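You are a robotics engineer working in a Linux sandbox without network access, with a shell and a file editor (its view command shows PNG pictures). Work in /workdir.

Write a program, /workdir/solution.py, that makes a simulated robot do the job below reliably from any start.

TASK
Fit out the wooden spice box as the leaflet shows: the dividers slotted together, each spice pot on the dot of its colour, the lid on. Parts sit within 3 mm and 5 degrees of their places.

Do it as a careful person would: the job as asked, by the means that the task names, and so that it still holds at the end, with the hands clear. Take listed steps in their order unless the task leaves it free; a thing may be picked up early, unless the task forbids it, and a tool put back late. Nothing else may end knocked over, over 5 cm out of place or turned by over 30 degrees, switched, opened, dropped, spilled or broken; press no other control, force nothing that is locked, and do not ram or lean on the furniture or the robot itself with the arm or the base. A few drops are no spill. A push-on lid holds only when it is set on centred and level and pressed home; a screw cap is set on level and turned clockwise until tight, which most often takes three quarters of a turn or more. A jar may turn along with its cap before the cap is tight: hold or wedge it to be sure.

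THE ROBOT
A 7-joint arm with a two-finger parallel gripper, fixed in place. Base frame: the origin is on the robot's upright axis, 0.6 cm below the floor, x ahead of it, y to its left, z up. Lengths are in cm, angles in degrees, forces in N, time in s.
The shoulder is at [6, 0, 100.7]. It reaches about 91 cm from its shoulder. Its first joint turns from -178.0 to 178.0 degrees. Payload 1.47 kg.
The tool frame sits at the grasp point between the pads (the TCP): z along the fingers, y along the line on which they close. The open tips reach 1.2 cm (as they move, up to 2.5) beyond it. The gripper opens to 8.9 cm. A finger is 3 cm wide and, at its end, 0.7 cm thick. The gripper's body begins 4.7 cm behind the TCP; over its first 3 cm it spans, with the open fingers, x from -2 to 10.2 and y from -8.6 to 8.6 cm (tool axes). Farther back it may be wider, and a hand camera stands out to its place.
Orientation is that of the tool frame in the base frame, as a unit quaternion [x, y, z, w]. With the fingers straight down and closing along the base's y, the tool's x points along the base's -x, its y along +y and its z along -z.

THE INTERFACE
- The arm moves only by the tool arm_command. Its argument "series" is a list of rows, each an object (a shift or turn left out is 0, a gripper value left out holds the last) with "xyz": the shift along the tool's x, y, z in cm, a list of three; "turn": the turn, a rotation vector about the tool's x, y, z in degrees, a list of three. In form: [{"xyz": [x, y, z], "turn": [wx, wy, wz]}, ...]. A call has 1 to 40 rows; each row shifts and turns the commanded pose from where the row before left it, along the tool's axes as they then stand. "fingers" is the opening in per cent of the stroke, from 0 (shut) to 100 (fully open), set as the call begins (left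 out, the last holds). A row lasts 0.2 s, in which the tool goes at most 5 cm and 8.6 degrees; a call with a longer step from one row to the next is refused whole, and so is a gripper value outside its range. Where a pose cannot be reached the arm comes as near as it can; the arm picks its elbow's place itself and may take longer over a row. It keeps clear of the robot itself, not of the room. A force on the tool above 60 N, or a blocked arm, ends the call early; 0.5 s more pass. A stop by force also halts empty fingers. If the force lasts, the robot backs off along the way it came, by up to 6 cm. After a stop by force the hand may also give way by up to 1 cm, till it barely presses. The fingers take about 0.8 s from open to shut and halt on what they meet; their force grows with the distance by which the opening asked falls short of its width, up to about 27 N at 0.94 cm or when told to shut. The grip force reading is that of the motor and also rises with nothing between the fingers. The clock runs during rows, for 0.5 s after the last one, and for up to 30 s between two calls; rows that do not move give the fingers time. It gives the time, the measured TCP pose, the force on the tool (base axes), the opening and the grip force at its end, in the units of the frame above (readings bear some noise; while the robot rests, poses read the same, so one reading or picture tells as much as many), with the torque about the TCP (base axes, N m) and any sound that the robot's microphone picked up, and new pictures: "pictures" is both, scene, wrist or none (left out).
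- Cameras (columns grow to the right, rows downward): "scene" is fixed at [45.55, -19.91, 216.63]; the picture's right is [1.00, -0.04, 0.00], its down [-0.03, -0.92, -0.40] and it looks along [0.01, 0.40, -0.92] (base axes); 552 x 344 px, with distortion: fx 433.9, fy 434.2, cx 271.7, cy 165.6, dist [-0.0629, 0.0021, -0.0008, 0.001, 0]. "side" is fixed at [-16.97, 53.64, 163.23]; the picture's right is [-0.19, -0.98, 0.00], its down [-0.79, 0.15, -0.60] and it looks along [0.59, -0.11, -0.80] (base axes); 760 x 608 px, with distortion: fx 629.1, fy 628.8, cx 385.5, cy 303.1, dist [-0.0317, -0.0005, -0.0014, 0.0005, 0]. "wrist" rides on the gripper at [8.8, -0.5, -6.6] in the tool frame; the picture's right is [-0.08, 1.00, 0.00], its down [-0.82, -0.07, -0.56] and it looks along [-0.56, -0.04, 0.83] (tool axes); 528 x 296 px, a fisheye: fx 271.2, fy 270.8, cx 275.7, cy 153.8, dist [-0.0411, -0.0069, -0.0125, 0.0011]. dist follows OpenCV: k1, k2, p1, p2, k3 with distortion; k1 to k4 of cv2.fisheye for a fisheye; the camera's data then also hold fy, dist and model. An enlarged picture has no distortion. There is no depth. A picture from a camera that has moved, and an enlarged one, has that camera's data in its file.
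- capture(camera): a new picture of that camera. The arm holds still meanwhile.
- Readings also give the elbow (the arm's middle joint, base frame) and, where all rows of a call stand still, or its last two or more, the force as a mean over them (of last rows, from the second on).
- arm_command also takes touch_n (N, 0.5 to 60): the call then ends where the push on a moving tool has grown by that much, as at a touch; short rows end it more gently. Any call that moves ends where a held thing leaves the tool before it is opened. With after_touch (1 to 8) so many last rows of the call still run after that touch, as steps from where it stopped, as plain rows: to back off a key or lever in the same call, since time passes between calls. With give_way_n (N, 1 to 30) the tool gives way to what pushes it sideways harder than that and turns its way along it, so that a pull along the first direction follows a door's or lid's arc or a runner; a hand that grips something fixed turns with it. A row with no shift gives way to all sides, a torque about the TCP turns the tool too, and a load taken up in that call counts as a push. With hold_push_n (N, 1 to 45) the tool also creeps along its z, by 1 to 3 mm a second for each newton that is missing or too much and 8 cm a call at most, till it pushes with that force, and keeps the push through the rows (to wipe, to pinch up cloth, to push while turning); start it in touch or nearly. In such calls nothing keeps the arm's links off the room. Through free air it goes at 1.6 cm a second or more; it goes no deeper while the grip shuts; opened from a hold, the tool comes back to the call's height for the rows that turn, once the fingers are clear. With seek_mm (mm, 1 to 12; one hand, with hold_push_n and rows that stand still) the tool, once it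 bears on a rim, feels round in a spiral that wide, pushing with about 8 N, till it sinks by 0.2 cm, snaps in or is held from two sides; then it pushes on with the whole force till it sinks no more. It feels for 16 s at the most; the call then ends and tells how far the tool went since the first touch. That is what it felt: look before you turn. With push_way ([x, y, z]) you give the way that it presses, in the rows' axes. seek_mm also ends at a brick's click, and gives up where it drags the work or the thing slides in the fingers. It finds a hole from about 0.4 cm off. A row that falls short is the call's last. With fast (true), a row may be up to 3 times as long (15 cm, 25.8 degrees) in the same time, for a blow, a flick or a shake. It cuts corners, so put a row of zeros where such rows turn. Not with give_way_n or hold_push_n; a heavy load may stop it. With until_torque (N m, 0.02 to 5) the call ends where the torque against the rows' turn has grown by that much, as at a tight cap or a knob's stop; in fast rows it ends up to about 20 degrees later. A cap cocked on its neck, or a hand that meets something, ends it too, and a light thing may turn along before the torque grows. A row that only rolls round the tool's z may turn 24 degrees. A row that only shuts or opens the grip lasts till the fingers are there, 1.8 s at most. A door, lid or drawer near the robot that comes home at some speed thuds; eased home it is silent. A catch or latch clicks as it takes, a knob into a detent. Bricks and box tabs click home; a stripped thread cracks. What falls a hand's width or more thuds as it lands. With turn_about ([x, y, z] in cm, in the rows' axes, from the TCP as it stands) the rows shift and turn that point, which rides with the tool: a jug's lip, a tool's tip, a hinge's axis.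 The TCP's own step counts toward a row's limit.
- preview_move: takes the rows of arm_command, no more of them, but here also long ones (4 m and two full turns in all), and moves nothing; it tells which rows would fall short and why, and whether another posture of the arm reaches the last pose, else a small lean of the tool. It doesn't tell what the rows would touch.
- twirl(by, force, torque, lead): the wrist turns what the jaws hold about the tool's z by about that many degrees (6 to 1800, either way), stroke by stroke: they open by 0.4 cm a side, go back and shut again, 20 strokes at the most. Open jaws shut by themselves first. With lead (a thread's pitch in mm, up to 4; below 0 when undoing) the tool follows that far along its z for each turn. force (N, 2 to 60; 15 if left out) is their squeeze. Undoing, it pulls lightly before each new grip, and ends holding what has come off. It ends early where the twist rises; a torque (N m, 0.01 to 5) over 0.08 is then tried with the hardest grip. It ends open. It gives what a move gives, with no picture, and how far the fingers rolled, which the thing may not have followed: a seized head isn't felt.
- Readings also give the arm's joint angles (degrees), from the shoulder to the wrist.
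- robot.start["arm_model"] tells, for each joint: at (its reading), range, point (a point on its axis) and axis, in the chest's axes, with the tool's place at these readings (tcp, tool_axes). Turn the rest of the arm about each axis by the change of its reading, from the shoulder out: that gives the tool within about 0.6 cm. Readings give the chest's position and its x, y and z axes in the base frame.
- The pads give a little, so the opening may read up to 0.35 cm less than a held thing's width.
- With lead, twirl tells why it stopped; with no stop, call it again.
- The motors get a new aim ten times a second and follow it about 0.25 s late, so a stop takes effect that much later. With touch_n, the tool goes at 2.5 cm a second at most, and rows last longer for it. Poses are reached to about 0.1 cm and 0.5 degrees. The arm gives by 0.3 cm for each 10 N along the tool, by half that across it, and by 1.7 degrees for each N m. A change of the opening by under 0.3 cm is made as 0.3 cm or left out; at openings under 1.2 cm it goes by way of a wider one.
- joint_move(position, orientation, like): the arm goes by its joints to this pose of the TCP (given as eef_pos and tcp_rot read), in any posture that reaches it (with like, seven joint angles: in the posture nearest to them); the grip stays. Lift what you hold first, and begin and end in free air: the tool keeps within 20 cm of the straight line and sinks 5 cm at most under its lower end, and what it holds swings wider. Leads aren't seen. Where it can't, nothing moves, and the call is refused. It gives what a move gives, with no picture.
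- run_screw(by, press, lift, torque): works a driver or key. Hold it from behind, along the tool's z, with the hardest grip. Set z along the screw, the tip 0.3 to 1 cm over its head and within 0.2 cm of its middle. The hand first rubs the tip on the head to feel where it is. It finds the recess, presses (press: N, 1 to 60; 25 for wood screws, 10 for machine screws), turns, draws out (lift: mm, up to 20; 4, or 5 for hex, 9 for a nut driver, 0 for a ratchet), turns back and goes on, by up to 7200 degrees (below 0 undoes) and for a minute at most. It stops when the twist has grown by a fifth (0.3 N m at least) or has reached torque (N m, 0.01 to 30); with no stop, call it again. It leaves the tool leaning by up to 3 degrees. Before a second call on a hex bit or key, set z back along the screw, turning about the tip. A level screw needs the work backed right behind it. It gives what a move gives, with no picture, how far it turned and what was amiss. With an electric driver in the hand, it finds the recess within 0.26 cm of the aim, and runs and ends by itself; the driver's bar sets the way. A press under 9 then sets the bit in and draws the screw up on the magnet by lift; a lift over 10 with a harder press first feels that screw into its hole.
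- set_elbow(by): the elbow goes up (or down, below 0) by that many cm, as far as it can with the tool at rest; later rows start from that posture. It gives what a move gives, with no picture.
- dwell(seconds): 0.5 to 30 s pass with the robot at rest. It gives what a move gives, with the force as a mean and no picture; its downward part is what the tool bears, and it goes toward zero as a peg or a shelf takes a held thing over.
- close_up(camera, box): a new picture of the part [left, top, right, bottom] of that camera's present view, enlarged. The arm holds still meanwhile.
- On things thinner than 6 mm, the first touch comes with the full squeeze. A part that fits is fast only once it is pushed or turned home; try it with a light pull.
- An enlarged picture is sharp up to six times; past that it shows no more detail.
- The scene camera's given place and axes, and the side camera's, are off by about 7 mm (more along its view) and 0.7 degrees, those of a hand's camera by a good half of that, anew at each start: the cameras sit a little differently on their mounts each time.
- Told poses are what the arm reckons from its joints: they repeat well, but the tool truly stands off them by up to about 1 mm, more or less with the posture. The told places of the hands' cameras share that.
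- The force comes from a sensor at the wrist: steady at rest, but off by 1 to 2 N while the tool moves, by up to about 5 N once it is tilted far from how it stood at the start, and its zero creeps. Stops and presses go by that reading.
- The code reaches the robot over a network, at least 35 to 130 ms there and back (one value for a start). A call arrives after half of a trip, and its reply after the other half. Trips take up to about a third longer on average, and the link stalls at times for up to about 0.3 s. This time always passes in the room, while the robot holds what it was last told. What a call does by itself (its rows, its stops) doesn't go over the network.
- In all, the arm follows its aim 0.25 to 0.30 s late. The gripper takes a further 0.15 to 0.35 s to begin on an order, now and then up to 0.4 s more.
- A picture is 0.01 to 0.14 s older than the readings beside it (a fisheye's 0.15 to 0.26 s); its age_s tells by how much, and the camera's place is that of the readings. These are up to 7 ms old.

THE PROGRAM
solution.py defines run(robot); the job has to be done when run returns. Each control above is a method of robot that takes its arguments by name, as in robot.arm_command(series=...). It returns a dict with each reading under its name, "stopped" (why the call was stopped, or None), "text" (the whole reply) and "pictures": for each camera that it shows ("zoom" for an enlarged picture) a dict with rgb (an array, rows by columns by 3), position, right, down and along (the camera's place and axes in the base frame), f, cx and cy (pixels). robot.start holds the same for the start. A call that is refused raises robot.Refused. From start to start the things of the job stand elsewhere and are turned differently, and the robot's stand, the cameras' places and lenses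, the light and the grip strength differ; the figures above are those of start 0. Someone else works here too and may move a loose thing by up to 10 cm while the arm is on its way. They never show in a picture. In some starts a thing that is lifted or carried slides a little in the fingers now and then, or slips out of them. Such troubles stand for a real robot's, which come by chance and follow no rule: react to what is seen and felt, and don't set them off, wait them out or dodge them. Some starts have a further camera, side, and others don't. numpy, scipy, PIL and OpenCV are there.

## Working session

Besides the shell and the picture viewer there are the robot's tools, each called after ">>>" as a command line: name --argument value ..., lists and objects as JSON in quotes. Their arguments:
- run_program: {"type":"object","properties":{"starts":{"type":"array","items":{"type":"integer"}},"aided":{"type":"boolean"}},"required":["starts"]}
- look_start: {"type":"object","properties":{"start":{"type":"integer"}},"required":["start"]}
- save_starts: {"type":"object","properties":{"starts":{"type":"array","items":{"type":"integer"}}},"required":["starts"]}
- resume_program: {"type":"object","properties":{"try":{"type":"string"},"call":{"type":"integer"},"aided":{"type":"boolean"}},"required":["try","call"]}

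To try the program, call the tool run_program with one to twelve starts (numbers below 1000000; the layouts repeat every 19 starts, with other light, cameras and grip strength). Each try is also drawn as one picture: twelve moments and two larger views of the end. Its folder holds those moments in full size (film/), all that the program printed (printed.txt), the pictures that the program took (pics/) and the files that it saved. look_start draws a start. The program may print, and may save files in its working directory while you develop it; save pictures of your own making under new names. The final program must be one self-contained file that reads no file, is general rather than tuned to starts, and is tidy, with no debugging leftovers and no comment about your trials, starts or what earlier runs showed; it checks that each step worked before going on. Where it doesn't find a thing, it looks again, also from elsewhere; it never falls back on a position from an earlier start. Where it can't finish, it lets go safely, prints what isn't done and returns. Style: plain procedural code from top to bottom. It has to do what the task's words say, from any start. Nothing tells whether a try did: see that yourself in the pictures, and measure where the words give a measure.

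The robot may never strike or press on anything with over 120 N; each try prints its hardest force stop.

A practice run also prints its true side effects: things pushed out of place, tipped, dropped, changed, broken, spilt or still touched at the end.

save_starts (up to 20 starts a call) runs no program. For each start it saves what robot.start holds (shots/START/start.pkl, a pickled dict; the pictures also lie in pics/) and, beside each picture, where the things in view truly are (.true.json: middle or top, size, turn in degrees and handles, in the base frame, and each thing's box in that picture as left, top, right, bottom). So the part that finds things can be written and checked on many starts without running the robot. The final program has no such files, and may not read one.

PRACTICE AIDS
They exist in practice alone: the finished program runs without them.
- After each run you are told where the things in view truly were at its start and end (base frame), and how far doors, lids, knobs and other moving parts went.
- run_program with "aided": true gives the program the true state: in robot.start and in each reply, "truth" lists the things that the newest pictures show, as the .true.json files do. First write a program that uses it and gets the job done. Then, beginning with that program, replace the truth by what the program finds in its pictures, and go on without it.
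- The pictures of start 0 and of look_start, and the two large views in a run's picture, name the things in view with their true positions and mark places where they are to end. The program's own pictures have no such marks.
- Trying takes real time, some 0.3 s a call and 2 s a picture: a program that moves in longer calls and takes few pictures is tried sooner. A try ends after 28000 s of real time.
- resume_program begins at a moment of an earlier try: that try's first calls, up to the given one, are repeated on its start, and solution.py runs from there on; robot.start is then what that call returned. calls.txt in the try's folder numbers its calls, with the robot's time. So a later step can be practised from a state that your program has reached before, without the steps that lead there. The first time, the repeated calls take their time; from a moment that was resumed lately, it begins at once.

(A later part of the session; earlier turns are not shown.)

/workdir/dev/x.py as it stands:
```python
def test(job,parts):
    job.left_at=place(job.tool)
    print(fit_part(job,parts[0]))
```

```bash
cd /workdir && ls && wc -l src/* && cat build.sh && cat ed.py && cat res.py && cat dev/full.py
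```

```text
__pycache__
build.sh
cal0.npy
cal0.py
cam.py
cases.py
cols_011.pkl
dev
ed.py
found.pkl
geo.py
kin.py
lib.py
lint.py
logs.py
mont.py
moves.py
o.sh
pics
res.py
runs
score.py
shots
slides.py
solution.py
src
start0
summ.py
t1.py
t2.py
t3.py
t4.py
t5.py
t6.py
t7.py
t8.py
t9.py
v1.py
  279 src/10_base.py
  199 src/20_see.py
  123 src/30_box.py
  173 src/40_parts.py
  125 src/45_fallen.py
  256 src/50_handle.py
  163 src/60_recover.py
   59 src/80_begin.py
 1377 total
#!/bin/bash
cd /workdir
if [ -z "$1" ]; then cat src/[0-9]*.py | grep -v '# DEV' > solution.py; else cat src/[0-9]*.py dev/hook.py "$@" > solution.py; fi
cat src/[0-9]*.py > lib.py
python3 -m py_compile solution.py
python3 lint.py
import re
def sub(f,a,b):
    f='src/'+f+'.py';s=open(f).read()
    assert s.count(a)==1,(f,a,s.count(a))
    open(f,'w').write(s.replace(a,b))
def func(f,name,new):
    """replace a top-level function by new text"""
    f='src/'+f+'.py';s=open(f).read()
    m=re.search(r'^def '+name+r'\(.*?(?=^\n\n\S|\Z)',s,re.S|re.M);assert m,name
    new=new.strip('\n')+'\n' if new.strip() else ''
    s=s[:m.start()]+new+s[m.end():]
    open(f,'w').write(re.sub(r'\n{4,}','\n\n\n',s))
"""python3 res.py RUN VIEW_N dev/x.py : dev build that restores the job from that view and calls test(job, parts)"""
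import sys,pickle,base64,logs,os
V=logs.views('runs/'+sys.argv[1]);j=V[max(n for n in V if n<=int(sys.argv[2]))][1]
open('dev/_state.py','w').write(f'''
import base64
def run(robot):
    job = SimpleNamespace(holding=None,left_at=None,sources={{'divider':[],'pot':[],'lid':[]}},chance=np.random.default_rng(0))
    vars(job).update(pickle.loads(base64.b64decode({base64.b64encode(pickle.dumps(j))!r})))
    job.robot = robot
    if 'wrist' not in robot.start.get('pictures', {{}}): robot.start['pictures'] = robot.capture(camera='wrist')['pictures']
    note(job, robot.dwell(seconds=0.5))
    parts = parts_in_order(); names = [p.name for p in job.fitted]
    test(job, [p for p in parts if p.name not in names])
run = _wrap(run)
''')
os.system(f'./build.sh {sys.argv[3]} dev/_state.py')
run = _wrap(run)
```

```bash
cd /workdir && cat src/10_base.py src/20_see.py
```

```text
"""Fits out the spice box: pale dividers, dark dividers, nine pots, lid.

Lengths are in cm and angles in degrees. A pose is a 4 x 4 matrix in the base frame.
The box's frame lies in the middle of its floor, with y pointing away from the label.
The frame of a divider, a pot or the lid lies in the middle of its top.
"""
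from itertools import product
from types import SimpleNamespace

import cv2
import numpy as np
from numpy.linalg import inv, norm
from scipy.ndimage import gaussian_filter1d, maximum_filter
from scipy.optimize import least_squares, linear_sum_assignment
from scipy.spatial.transform import Rotation

# The kit. Heights in the box count from its floor.
FLOOR, PITCH, DOT_RADIUS = 0.8, 6.7, 1.7
WALL_IN, WALL_OUT, WALL_TOP = 9.75, 10.5, 3.2
BOX_HALF, LEDGE_TOP = 11.35, 1.2
DIVIDER_HALF, DIVIDER_THICK, DIVIDER_HIGH, REST_FLOOR = 9.65, 0.6, 3.0, 0.6
POT_RADIUS, POT_MOUTH, POT_HIGH, TRAY_FLOOR = 2.45, 2.33, 4.4, 0.4
LID_WINDOW, LID_HIGH, LID_TOP, KNOB_RADIUS, KNOB_HIGH = 9.37, 3.7, 5.1, 1.4, 2.8

# The dots in the leaflet's order, from the back row to the front, with their rough colours.
SPICES = {
    "yellow": (190, 150, 40), "red": (160, 50, 55), "green": (85, 135, 65),
    "black": (45, 48, 50), "white": (205, 210, 205), "brown": (110, 85, 68),
    "pink": (180, 140, 155), "orange": (200, 105, 55), "purple": (90, 60, 120),
}
COLOURS = {
    "floor": (95, 135, 145), "wood": (95, 62, 55), "brass": (198, 165, 62),
    "pale": (219, 200, 154), "dark": (63, 65, 69),
}
COOLER = (-1, 0.75, 0.5)  # the change of colour from wood to the blue floor or to a green ground

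LOOKOUTS = [(x, y, 3) for y in (-8, 12) for x in (28, -28, 0)]  # where parts are sought, in the box's frame

UP = np.array([0.0, 0.0, 1.0])
SHUT, OPEN = 0.0, 8.9
HOVER = 4.5  # how far over a grip the hand is lined up
FINGER_OUTLINE = ((0, 0), (0, 0.35), (0, 0.7), (1.5, 0.85), (3, 1.0), (4.2, 1.8), (6, 3.3))  # from the tip; from the pad
LEAST_TURN, LEAST_SHIFT = 1.3, 0.3  # the arm rounds smaller rows off


# ---------------------------------------------------------------- geometry

def pose(xyz=(0, 0, 0), turn=(0, 0, 0)):
    matrix = np.eye(4)
    matrix[:3, :3] = cv2.Rodrigues(np.radians(np.array(turn, float)))[0]
    matrix[:3, 3] = xyz
    return matrix


def level(xyz, yaw=0.0):
    return pose(xyz, (0, 0, yaw))


def hand(xyz, yaw, lean=0.0):
    """Fingers down, the camera on the side that yaw points to; lean swings the tips that way."""
    return level(xyz, yaw) @ pose(turn=(0, -lean, 0)) @ pose(turn=(180, 0, 0))


def raised(matrix, height):
    return pose(UP * height) @ matrix


def place(matrix):
    return matrix[:3, 3].copy()


def turn_of(matrix):
    return Rotation.from_matrix(matrix[:3, :3]).as_rotvec(degrees=True)


def bearing(vector):
    return np.degrees(np.arctan2(vector[1], vector[0]))


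def yaw_of(matrix):
    return bearing(matrix[:3, 0])


def tilt_of(matrix):
    return np.degrees(np.arccos(np.clip(matrix[2, 2], -1, 1)))


def wrap(angle, period=360.0):
    return (angle + period / 2) % period - period / 2


def apart(first, second):
    """Distance between two poses, seen from above."""
    return norm(first[:2, 3] - second[:2, 3])


def moved(matrix, points):
    return np.asarray(points, float) @ matrix[:3, :3].T + matrix[:3, 3]


def ring(count):
    angles = np.arange(count) * 2 * np.pi / count
    return np.c_[np.cos(angles), np.sin(angles), np.zeros(count)]


def block(xs, ys, zs):
    return np.array([(x, y, z) for x in xs for y in ys for z in zs], float)


def drum(radius, low, high):
    return np.vstack([ring(16) * radius + UP * low, ring(16) * radius + UP * high])


def four_sides():
    return [level((0, 0, 0), yaw) for yaw in (0, 90, 180, 270)]


def dot_of(colour):
    row, column = divmod(list(SPICES).index(colour), 3)
    return np.array([column - 1, 1 - row, 0]) * PITCH


def parts_in_order():
    """The parts as the leaflet lists them.

    seat: the part's pose in the box; turns: the ways round that it may go in; solids: convex pieces
    that enclose it; width and opening: where it is gripped, and the fingers' opening before that;
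    entry: how far above its seat it is carried and lined up, and play: how closely;
    engaged: the height above its seat below which nothing is left in its way.
    """
    divider = dict(kind="divider", turns=(0, 180), width=DIVIDER_THICK, opening=2.2, entry=4.8, play=0.06, engaged=2.0, high=DIVIDER_HIGH, shake=(3, 1, 1, 30, 8, 8), plain=13,
                   solids=[block((-DIVIDER_HALF, DIVIDER_HALF), (-0.5, 0.5), (0.1, -DIVIDER_HIGH))])
    pot = dict(kind="pot", turns=(45, 135, 225, 315), width=2 * POT_RADIUS, opening=6.0, entry=5.6, play=0.09, engaged=1.4, high=POT_HIGH, shake=(1, 1, 1, 25, 25, 0), plain=7,
               solids=[drum(POT_RADIUS + 0.25, -POT_HIGH, 0.1)])
    bar = block((LID_WINDOW - 0.3, BOX_HALF + 0.3), (-BOX_HALF, BOX_HALF), (0, -LID_HIGH))
    lid = dict(kind="lid", turns=(0, 90, 180, 270), width=2 * KNOB_RADIUS, opening=4.5, entry=4.4, play=0.1, engaged=1.0, high=LID_HIGH, shake=(1, 1, 1, 6, 6, 6), plain=12,
               solids=[moved(side, bar) for side in four_sides()] + [drum(KNOB_RADIUS + 0.2, 0, KNOB_HIGH)])
    parts = [dict(divider, name=f"{side} {colour} divider", colour=colour,
                  seat=level((0, 0, DIVIDER_HIGH), yaw) @ pose((0, PITCH / 2, 0)))
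             for side, colour, yaw in (("back", "pale", 0), ("front", "pale", 180),
                                       ("left", "dark", 90), ("right", "dark", 270))]
    parts += [dict(pot, name=f"{colour} pot", colour=colour, seat=pose(dot_of(colour) + UP * POT_HIGH))
              for colour in SPICES]
    parts += [dict(lid, name="lid", colour="brass", seat=pose(UP * LID_TOP))]
    return [SimpleNamespace(**part) for part in parts]


# ---------------------------------------------------------------- the arm

def note(job, reply, aim=None):
    """Keeps a reply's readings and the commanded pose; tells whether the call ran to its end."""
    job.tool = job.aim = pose(reply["eef_pos"], Rotation.from_quat(reply["tcp_rot"]).as_rotvec(degrees=True))
    job.readings = reply
    done = not reply["stopped"] and "out of reach" not in reply["text"]
    if done and aim is not None:
        lag = inv(aim) @ job.tool
        job.aim = aim @ pose(0.35 * place(lag), 0.35 * turn_of(lag))
    return done


def tip_reach(width):
    """How far the finger tips stand beyond the TCP; the fingers swing on links."""
    return np.sqrt(5.5 ** 2 - (width / 2 - 0.9) ** 2) - 3.0


def outward(job, xyz):
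    return bearing(xyz - job.shoulder)


def in_reach(job, goal, spare=1.2):
    points = np.array(job.model["point"])
    stretch = norm(points[3] - points[1]) + norm(points[5] - points[3])
    wrist = np.array(job.model["tool_axes"]) @ (points[5] - job.model["tcp"])
    shoulder = moved(inv(goal), job.shoulder)
    needed = np.hypot(norm(shoulder[:2]) - norm(wrist[:2]), shoulder[2] - wrist[2])
    return 17 < needed < stretch - spare


def posture(job, goal):
    """Joint angles for a pose with the elbow up and the wrist unflipped."""
    model = job.model
    heading = outward(job, place(goal))
    angles = np.array([heading, 20, 0, 100, 0, 55, wrap(heading - yaw_of(goal))])
    for _ in range(60):
        chain, axes, points = job.chest, [], []
        for axis, point, change in zip(np.array(model["axis"]), np.array(model["point"]), angles - model["at"]):
            axes.append(chain[:3, :3] @ axis)
            points.append(moved(chain, point))
            chain = chain @ pose(point, axis * change) @ pose(-point)
        tcp = moved(chain, model["tcp"])
        twist = goal[:3, :3] @ model["tool_axes"] @ chain[:3, :3].T
        miss = np.r_[place(goal) - tcp, 20 * np.radians(turn_of(twist))]
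        slope = np.hstack([np.cross(axes, tcp - points), 20 * np.array(axes)]).T
        step = np.linalg.solve(slope.T @ slope + np.diag([4, 4, 60, 4, 12, 4, 4]), slope.T @ miss)
        angles = angles + np.clip(np.degrees(step), -10, 10)
    return np.clip(angles, *np.array(model["range"]).T)


def follow(job, path, **options):
    """Sends a list of poses as rows."""
    steps = [inv(before) @ after for before, after in zip([job.aim] + path, path)]
    rows = [{"xyz": place(step).tolist(), "turn": turn_of(step).tolist()} for step in steps]
    return all(note(job, job.robot.arm_command(series=rows[first:first + 40], **options), path[first:first + 40][-1])
               for first in range(0, len(rows), 40))


def line(job, start, goal, stride):
    """Poses along a straight line; the hand turns the way round that its last joint allows."""
    swing = wrap(yaw_of(goal) - yaw_of(start))
    heading = [outward(job, place(end)) for end in (start, goal)]
    roll = wrap(yaw_of(start) - heading[0]) + swing - wrap(heading[1] - heading[0])
    swing += wrap(roll) - roll
    rest = turn_of(inv(start) @ level((0, 0, 0), -swing) @ goal)
    shift = place(goal) - place(start)
    count = int(max(norm(shift) / stride, (abs(swing) + norm(rest)) / 7)) + 1
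    turning = min(count, int(max(abs(swing), norm(rest)) / LEAST_TURN))
    path = []
    for index in range(1, count + 1):
        part = min(1, index / turning) if turning else 0
        path.append(level((0, 0, 0), swing * part) @ start @ pose(turn=rest * part))
        path[-1][:3, 3] = place(start) + shift * index / count
    return path


def glide(job, goal, stride=3.5):
    """Moves straight through free air and ends with a row that is long enough to be exact."""
    near = level(place(goal) + UP * LEAST_SHIFT, LEAST_TURN) @ pose(-place(goal)) @ goal
    return follow(job, line(job, job.aim, raised(goal, LEAST_SHIFT), stride) + [near, goal, goal, goal])


def shift_by(job, shift, stride=2.0, **options):
    """Moves without turning."""
    count = max(1, int(norm(shift) / stride))
    return follow(job, [pose(np.array(shift) * (index + 1) / count) @ job.aim for index in range(count)], **options)


def rise_to(job, height):
    if height > job.tool[2, 3] + LEAST_SHIFT:
        shift_by(job, UP * (height - job.tool[2, 3]), 1.5)


def feel_down(job, height, force, stride=LEAST_SHIFT):
    """Lowers the TCP to a height; tells whether it got there without touching anything."""
    return shift_by(job, UP * (height - job.tool[2, 3]), stride, touch_n=force)


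def travel(job, goal):
    """Takes the empty hand over the top of the work to a pose in free air."""
    clear = job.table + 15
    rise_to(job, clear)
    above = raised(goal, max(0, clear - goal[2, 3]))
    like = posture(job, above)
    strayed = np.abs(posture(job, job.tool) - job.readings["joint angles"]).max() > 35
    if strayed or not glide(job, above, 4.5):
        rise_to(job, clear + 8)
        high = raised(goal, max(0, clear + 8 - goal[2, 3]))
        try:
            note(job, job.robot.joint_move(position=place(high).tolist(), like=like.tolist(),
                                           orientation=Rotation.from_matrix(high[:3, :3]).as_quat().tolist()))
        except job.robot.Refused:
            return False
        return glide(job, goal)
    return goal[2, 3] >= clear or glide(job, goal)


def set_fingers(job, width):
    """Opens or shuts the fingers and gives the width at which they stop."""
    follow(job, [job.aim] * 3, fingers=float(np.clip(100 * width / OPEN, 0, 100)))
    return job.readings["width"]


def least_lean(job, poses_for, leans=range(0, 66, 3)):
    """The first lean of the hand at which all of the poses for it are in reach."""
    for spare in (1.2, 0.4):
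        for lean in leans:
            if all(in_reach(job, goal, spare) for goal in poses_for(lean)):
                return lean
    return None


# ---------------------------------------------------------------- pictures

def told_camera(picture):
    left, _, right = np.linalg.svd(np.array([picture["right"], picture["down"], picture["along"]]).T)
    camera = pose(picture["position"])
    camera[:3, :3] = left @ right
    return camera


def close_up(job, camera, box):
    picture = job.robot.close_up(camera=camera, box=[int(side) for side in box])["pictures"]["zoom"]
    return SimpleNamespace(rgb=np.float32(picture["rgb"]), camera=told_camera(picture), f=picture["f"],
                           middle=np.array([picture["cx"], picture["cy"]]), fingers=[])


def look(job, spread=32.0):
    """An undistorted picture from the hand camera, spread degrees to either side."""
    lens = job.robot.start["pictures"]["wrist"]
    height, width = lens["rgb"].shape[:2]
    side = lens["f"] * np.radians(spread)
    middle = lens["cy"] + lens["f"] * np.radians(29 - tilt_of(job.mount))
    view = close_up(job, "wrist", [max(0, lens["cx"] - side), max(0, 2 * middle - height),
                                   min(width, lens["cx"] + side), min(height, 2 * middle)])
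    job.tool = view.tool = view.camera @ inv(job.mount)
    view.camera = view.camera @ job.camera_error
    gap = job.readings["width"] / 2
    tip = tip_reach(2 * gap)
    for sign in (-1, 1):
        finger = block((-1.7, 1.7), (sign * (gap - 0.05), sign * (gap + 1.3)), (tip + 0.2, tip - 5))
        knuckle = block((-2.0, 2.0), (sign * gap, sign * (gap + 4.5)), (tip - 4, tip - 7))
        view.fingers += [moved(view.tool, finger), moved(view.tool, knuckle)]
    view.fingers.append(moved(view.tool, block((-2, 2.7), (-8.6, 8.6), (-3.7, -6))))
    return view


def viewpoint(job, target, yaw, lean, distance):
    """The hand's pose that puts a point in the middle of its picture, clear of the fingers."""
    goal = hand((0, 0, 0), yaw, lean)
    ahead = place(job.mount @ job.camera_error) + distance * pose(turn=(0, -24, 0))[:3, 2]
    goal[:3, 3] = target - goal[:3, :3] @ ahead
    return goal


def look_at(job, target, distance=32.0, turn=0.0, lean=15, spread=32.0):
    """Looks at a point from above; None where the arm cannot get there."""
    yaw = outward(job, target) + turn
    lean = least_lean(job, lambda lean: [viewpoint(job, target, yaw, lean, distance)],
                      [*range(lean, 66, 3), *range(lean, -20, -3)])
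    if lean is None or not travel(job, viewpoint(job, target, yaw, lean, distance)):
        return None
    return look(job, spread)


def pixels(view, points):
    local = (points - view.camera[:3, 3]) @ view.camera[:3, :3]
    return view.f * local[..., :2] / np.maximum(local[..., 2:], 0.3) + view.middle


def colours_at(view, points):
    spots = np.float32(pixels(view, points))
    found = cv2.remap(view.rgb, spots.reshape(len(spots), -1, 2), None, cv2.INTER_LINEAR,
                      borderMode=cv2.BORDER_REPLICATE)
    return found.reshape(points.shape)


def clear_of(view, solids):
    """The pixels that lie clear of the picture's border, of the fingers and of some convex solids."""
    clear = np.zeros(view.rgb.shape[:2], np.uint8)
    clear[4:-4, 4:-4] = 1
    for solid in [*view.fingers, *solids]:
        cv2.fillConvexPoly(clear, cv2.convexHull(np.int32(pixels(view, solid))), 0)
    return clear


def in_sight(view, points, solids=()):
    spots = np.clip(pixels(view, points), 0, np.subtract(view.rgb.shape[1::-1], 1)).astype(int)
    return clear_of(view, solids)[spots[..., 1], spots[..., 0]] > 0


def shade(rgb):
    """Colours on a scale on which the light only adds a constant."""
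    return np.log(np.float32(rgb) + 12)


def tinted(rgb):
    """Like shade, but with more weight on hue than on brightness."""
    shades = shade(rgb)
    return shades - 0.75 * shades.mean(axis=-1, keepdims=True)


def grid(half_x, half_y, fineness):
    xs, ys = (np.arange(-round(half * fineness), round(half * fineness) + 1) / fineness for half in (half_x, half_y))
    return np.meshgrid(xs, ys)


def plan(view, frame, half, fineness):
    """The picture laid out on the xy plane of a frame: colours and the points that they belong to."""
    x, y = grid(half, half, fineness)
    points = moved(frame, np.dstack([x, y, 0 * x]))
    blur = 0.4 * view.f / norm(place(frame) - place(view.camera)) / fineness
    soft = SimpleNamespace(**{**vars(view), "rgb": cv2.GaussianBlur(view.rgb, (0, 0), blur)})
    return colours_at(soft, points), points


def search(view, middle, radius, yaws, pattern, fineness, feature, count=1, method=cv2.TM_CCORR):
    """The best matches (score, pose) of a level pattern within a radius of a point."""
    half = radius + norm(pattern.shape[:2]) / fineness / 2
    image, _ = plan(view, level(middle), half, fineness)
    centre, span = len(image) // 2, round(radius * fineness)
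    rows, columns = pattern.shape[0] // 2 + span, pattern.shape[1] // 2 + span
    x, y = grid(radius, radius, fineness)
    matches = []
    for yaw in yaws:
        turned = cv2.warpAffine(image, cv2.getRotationMatrix2D((centre, centre), float(yaw), 1), image.shape[:2],
                                borderMode=cv2.BORDER_REPLICATE)
        part = turned[centre - rows:centre + rows + 1, centre - columns:centre + columns + 1]
        scores = cv2.matchTemplate(np.float32(feature(part)), np.float32(pattern), method)
        scores[np.hypot(x, y) > radius] = -1
        for _ in range(count):
            best = np.unravel_index(scores.argmax(), scores.shape)
            matches.append((scores[best], level(middle, yaw) @ pose((x[best], y[best], 0))))
            scores[np.hypot((x - x[best]) / 6, y - y[best]) < 2] = -1
    kept = []
    for score, match in sorted(matches, key=lambda entry: -entry[0]):
        if len(kept) < count and all(norm(place(inv(other) @ match) / (6, 1, 1)) > 2 for _, other in kept):
            kept.append((score, match))
    return kept


def edge(points, across, along, change=(0, 0, 0)):
    """Edge points of a model: place, way out of the face, way along the edge, expected change of colour."""
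    return np.stack(np.broadcast_arrays(np.array(points, float), across, along, change), axis=1)


def circle_edge(middle, radius, count, change=(0, 0, 0)):
    spokes = ring(count)
    return edge(middle + radius * spokes, spokes, np.cross(UP, spokes) * 0.08, change)


def trace(view, frame, edges, reach):
    """Finds a model's edges within reach of their places: pixels, normals in the picture, contrast."""
    points = moved(frame, edges[:, 0])
    across, along = edges[:, 1] @ frame[:3, :3].T, edges[:, 2] @ frame[:3, :3].T
    steps = np.linspace(-1.25 * reach, 1.25 * reach, 61)
    samples = points[:, None] + steps[:, None] * across[:, None]
    profile = np.mean([colours_at(view, samples + part * along[:, None]) for part in np.linspace(-1, 1, 7)], axis=0)
    per_step = np.median(norm(pixels(view, samples[:, 31]) - pixels(view, samples[:, 30]), axis=1))
    blur = max(1.2, 0.6 / per_step)
    slope = gaussian_filter1d(profile, blur, axis=1, order=1, mode="nearest") * blur * 2.5
    size = norm(edges[:, 3], axis=1, keepdims=True)
    signed = np.einsum("nsc,nc->ns", slope, edges[:, 3] / np.maximum(size, 1e-9))
    strength = np.where(size > 0, signed, norm(slope, axis=2))
    before, here, after = strength[:, 5:-7], strength[:, 6:-6], strength[:, 7:-5]
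    peaks = np.where((here >= before) & (here > after), np.maximum(here, 0), 0)
    pick = np.arange(len(points)), np.argmax(peaks >= 0.5 * peaks.max(axis=1, keepdims=True), axis=1)
    bend = np.maximum(2 * here[pick] - before[pick] - after[pick], 1e-6)
    offset = steps[6 + pick[1]] + np.clip((after[pick] - before[pick]) / bend, -1, 1) / 2 * (steps[1] - steps[0])
    tangent = pixels(view, points + along) - pixels(view, points - along)
    normal = tangent[:, ::-1] * (1, -1) / np.maximum(norm(tangent, axis=1, keepdims=True), 1e-9)
    return pixels(view, points + offset[:, None] * across), normal, peaks[pick]


def fit(views, guess, model, freedom, reaches=(0.6, 0.3, 0.15)):
    """Fits a model's edges to some pictures.

    model(view, frame) gives the edges in sight. freedom tells how far the guess may be off along and about
    each of its axes. Gives the pose and, for each picture, the share of the edges that lie where it puts them.
    """
    freedom = np.array(freedom, float)
    free = np.flatnonzero(freedom)

    def posed(values):
        change = np.zeros(6)
        change[free] = values * freedom[free]
        return guess @ pose(change[:3], change[3:])

    def misses(values):
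        frame = posed(values)
        return np.concatenate([np.sum((pixels(views[index], moved(frame, points)) - spots) * normals, axis=1)
                               for index, points, spots, normals, _ in traces])

    values, shares = np.zeros(len(free)), np.zeros(len(views))
    for reach in reaches:
        models = [model(view, posed(values)) for view in views]
        traces = [(index, edges[:, 0], *trace(views[index], posed(values), edges, reach))
                  for index, edges in enumerate(models) if len(edges) >= 10]
        if not traces:
            return guess, np.zeros(len(views))
        owner = np.concatenate([[index] * len(points) for index, points, *_ in traces])
        clear = np.concatenate([contrast > 2.5 for *_, contrast in traces])
        per_cm = np.array([view.f / norm(place(posed(values)) - place(view.camera)) for view in views])[owner]
        for widen in (4, 2, 1, 1, 1):
            weights = 1.5 * clear / np.hypot(1, misses(values) / np.maximum(0.5, 0.2 * reach * per_cm) / widen)
            values = least_squares(lambda values: np.r_[weights * misses(values), values], values, method="lm").x
    hits = clear & (np.abs(misses(values)) < np.maximum(1.0, 0.06 * per_cm))
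    for index in set(owner):
        shares[index] = hits[owner == index].mean()
    return posed(values), shares
```

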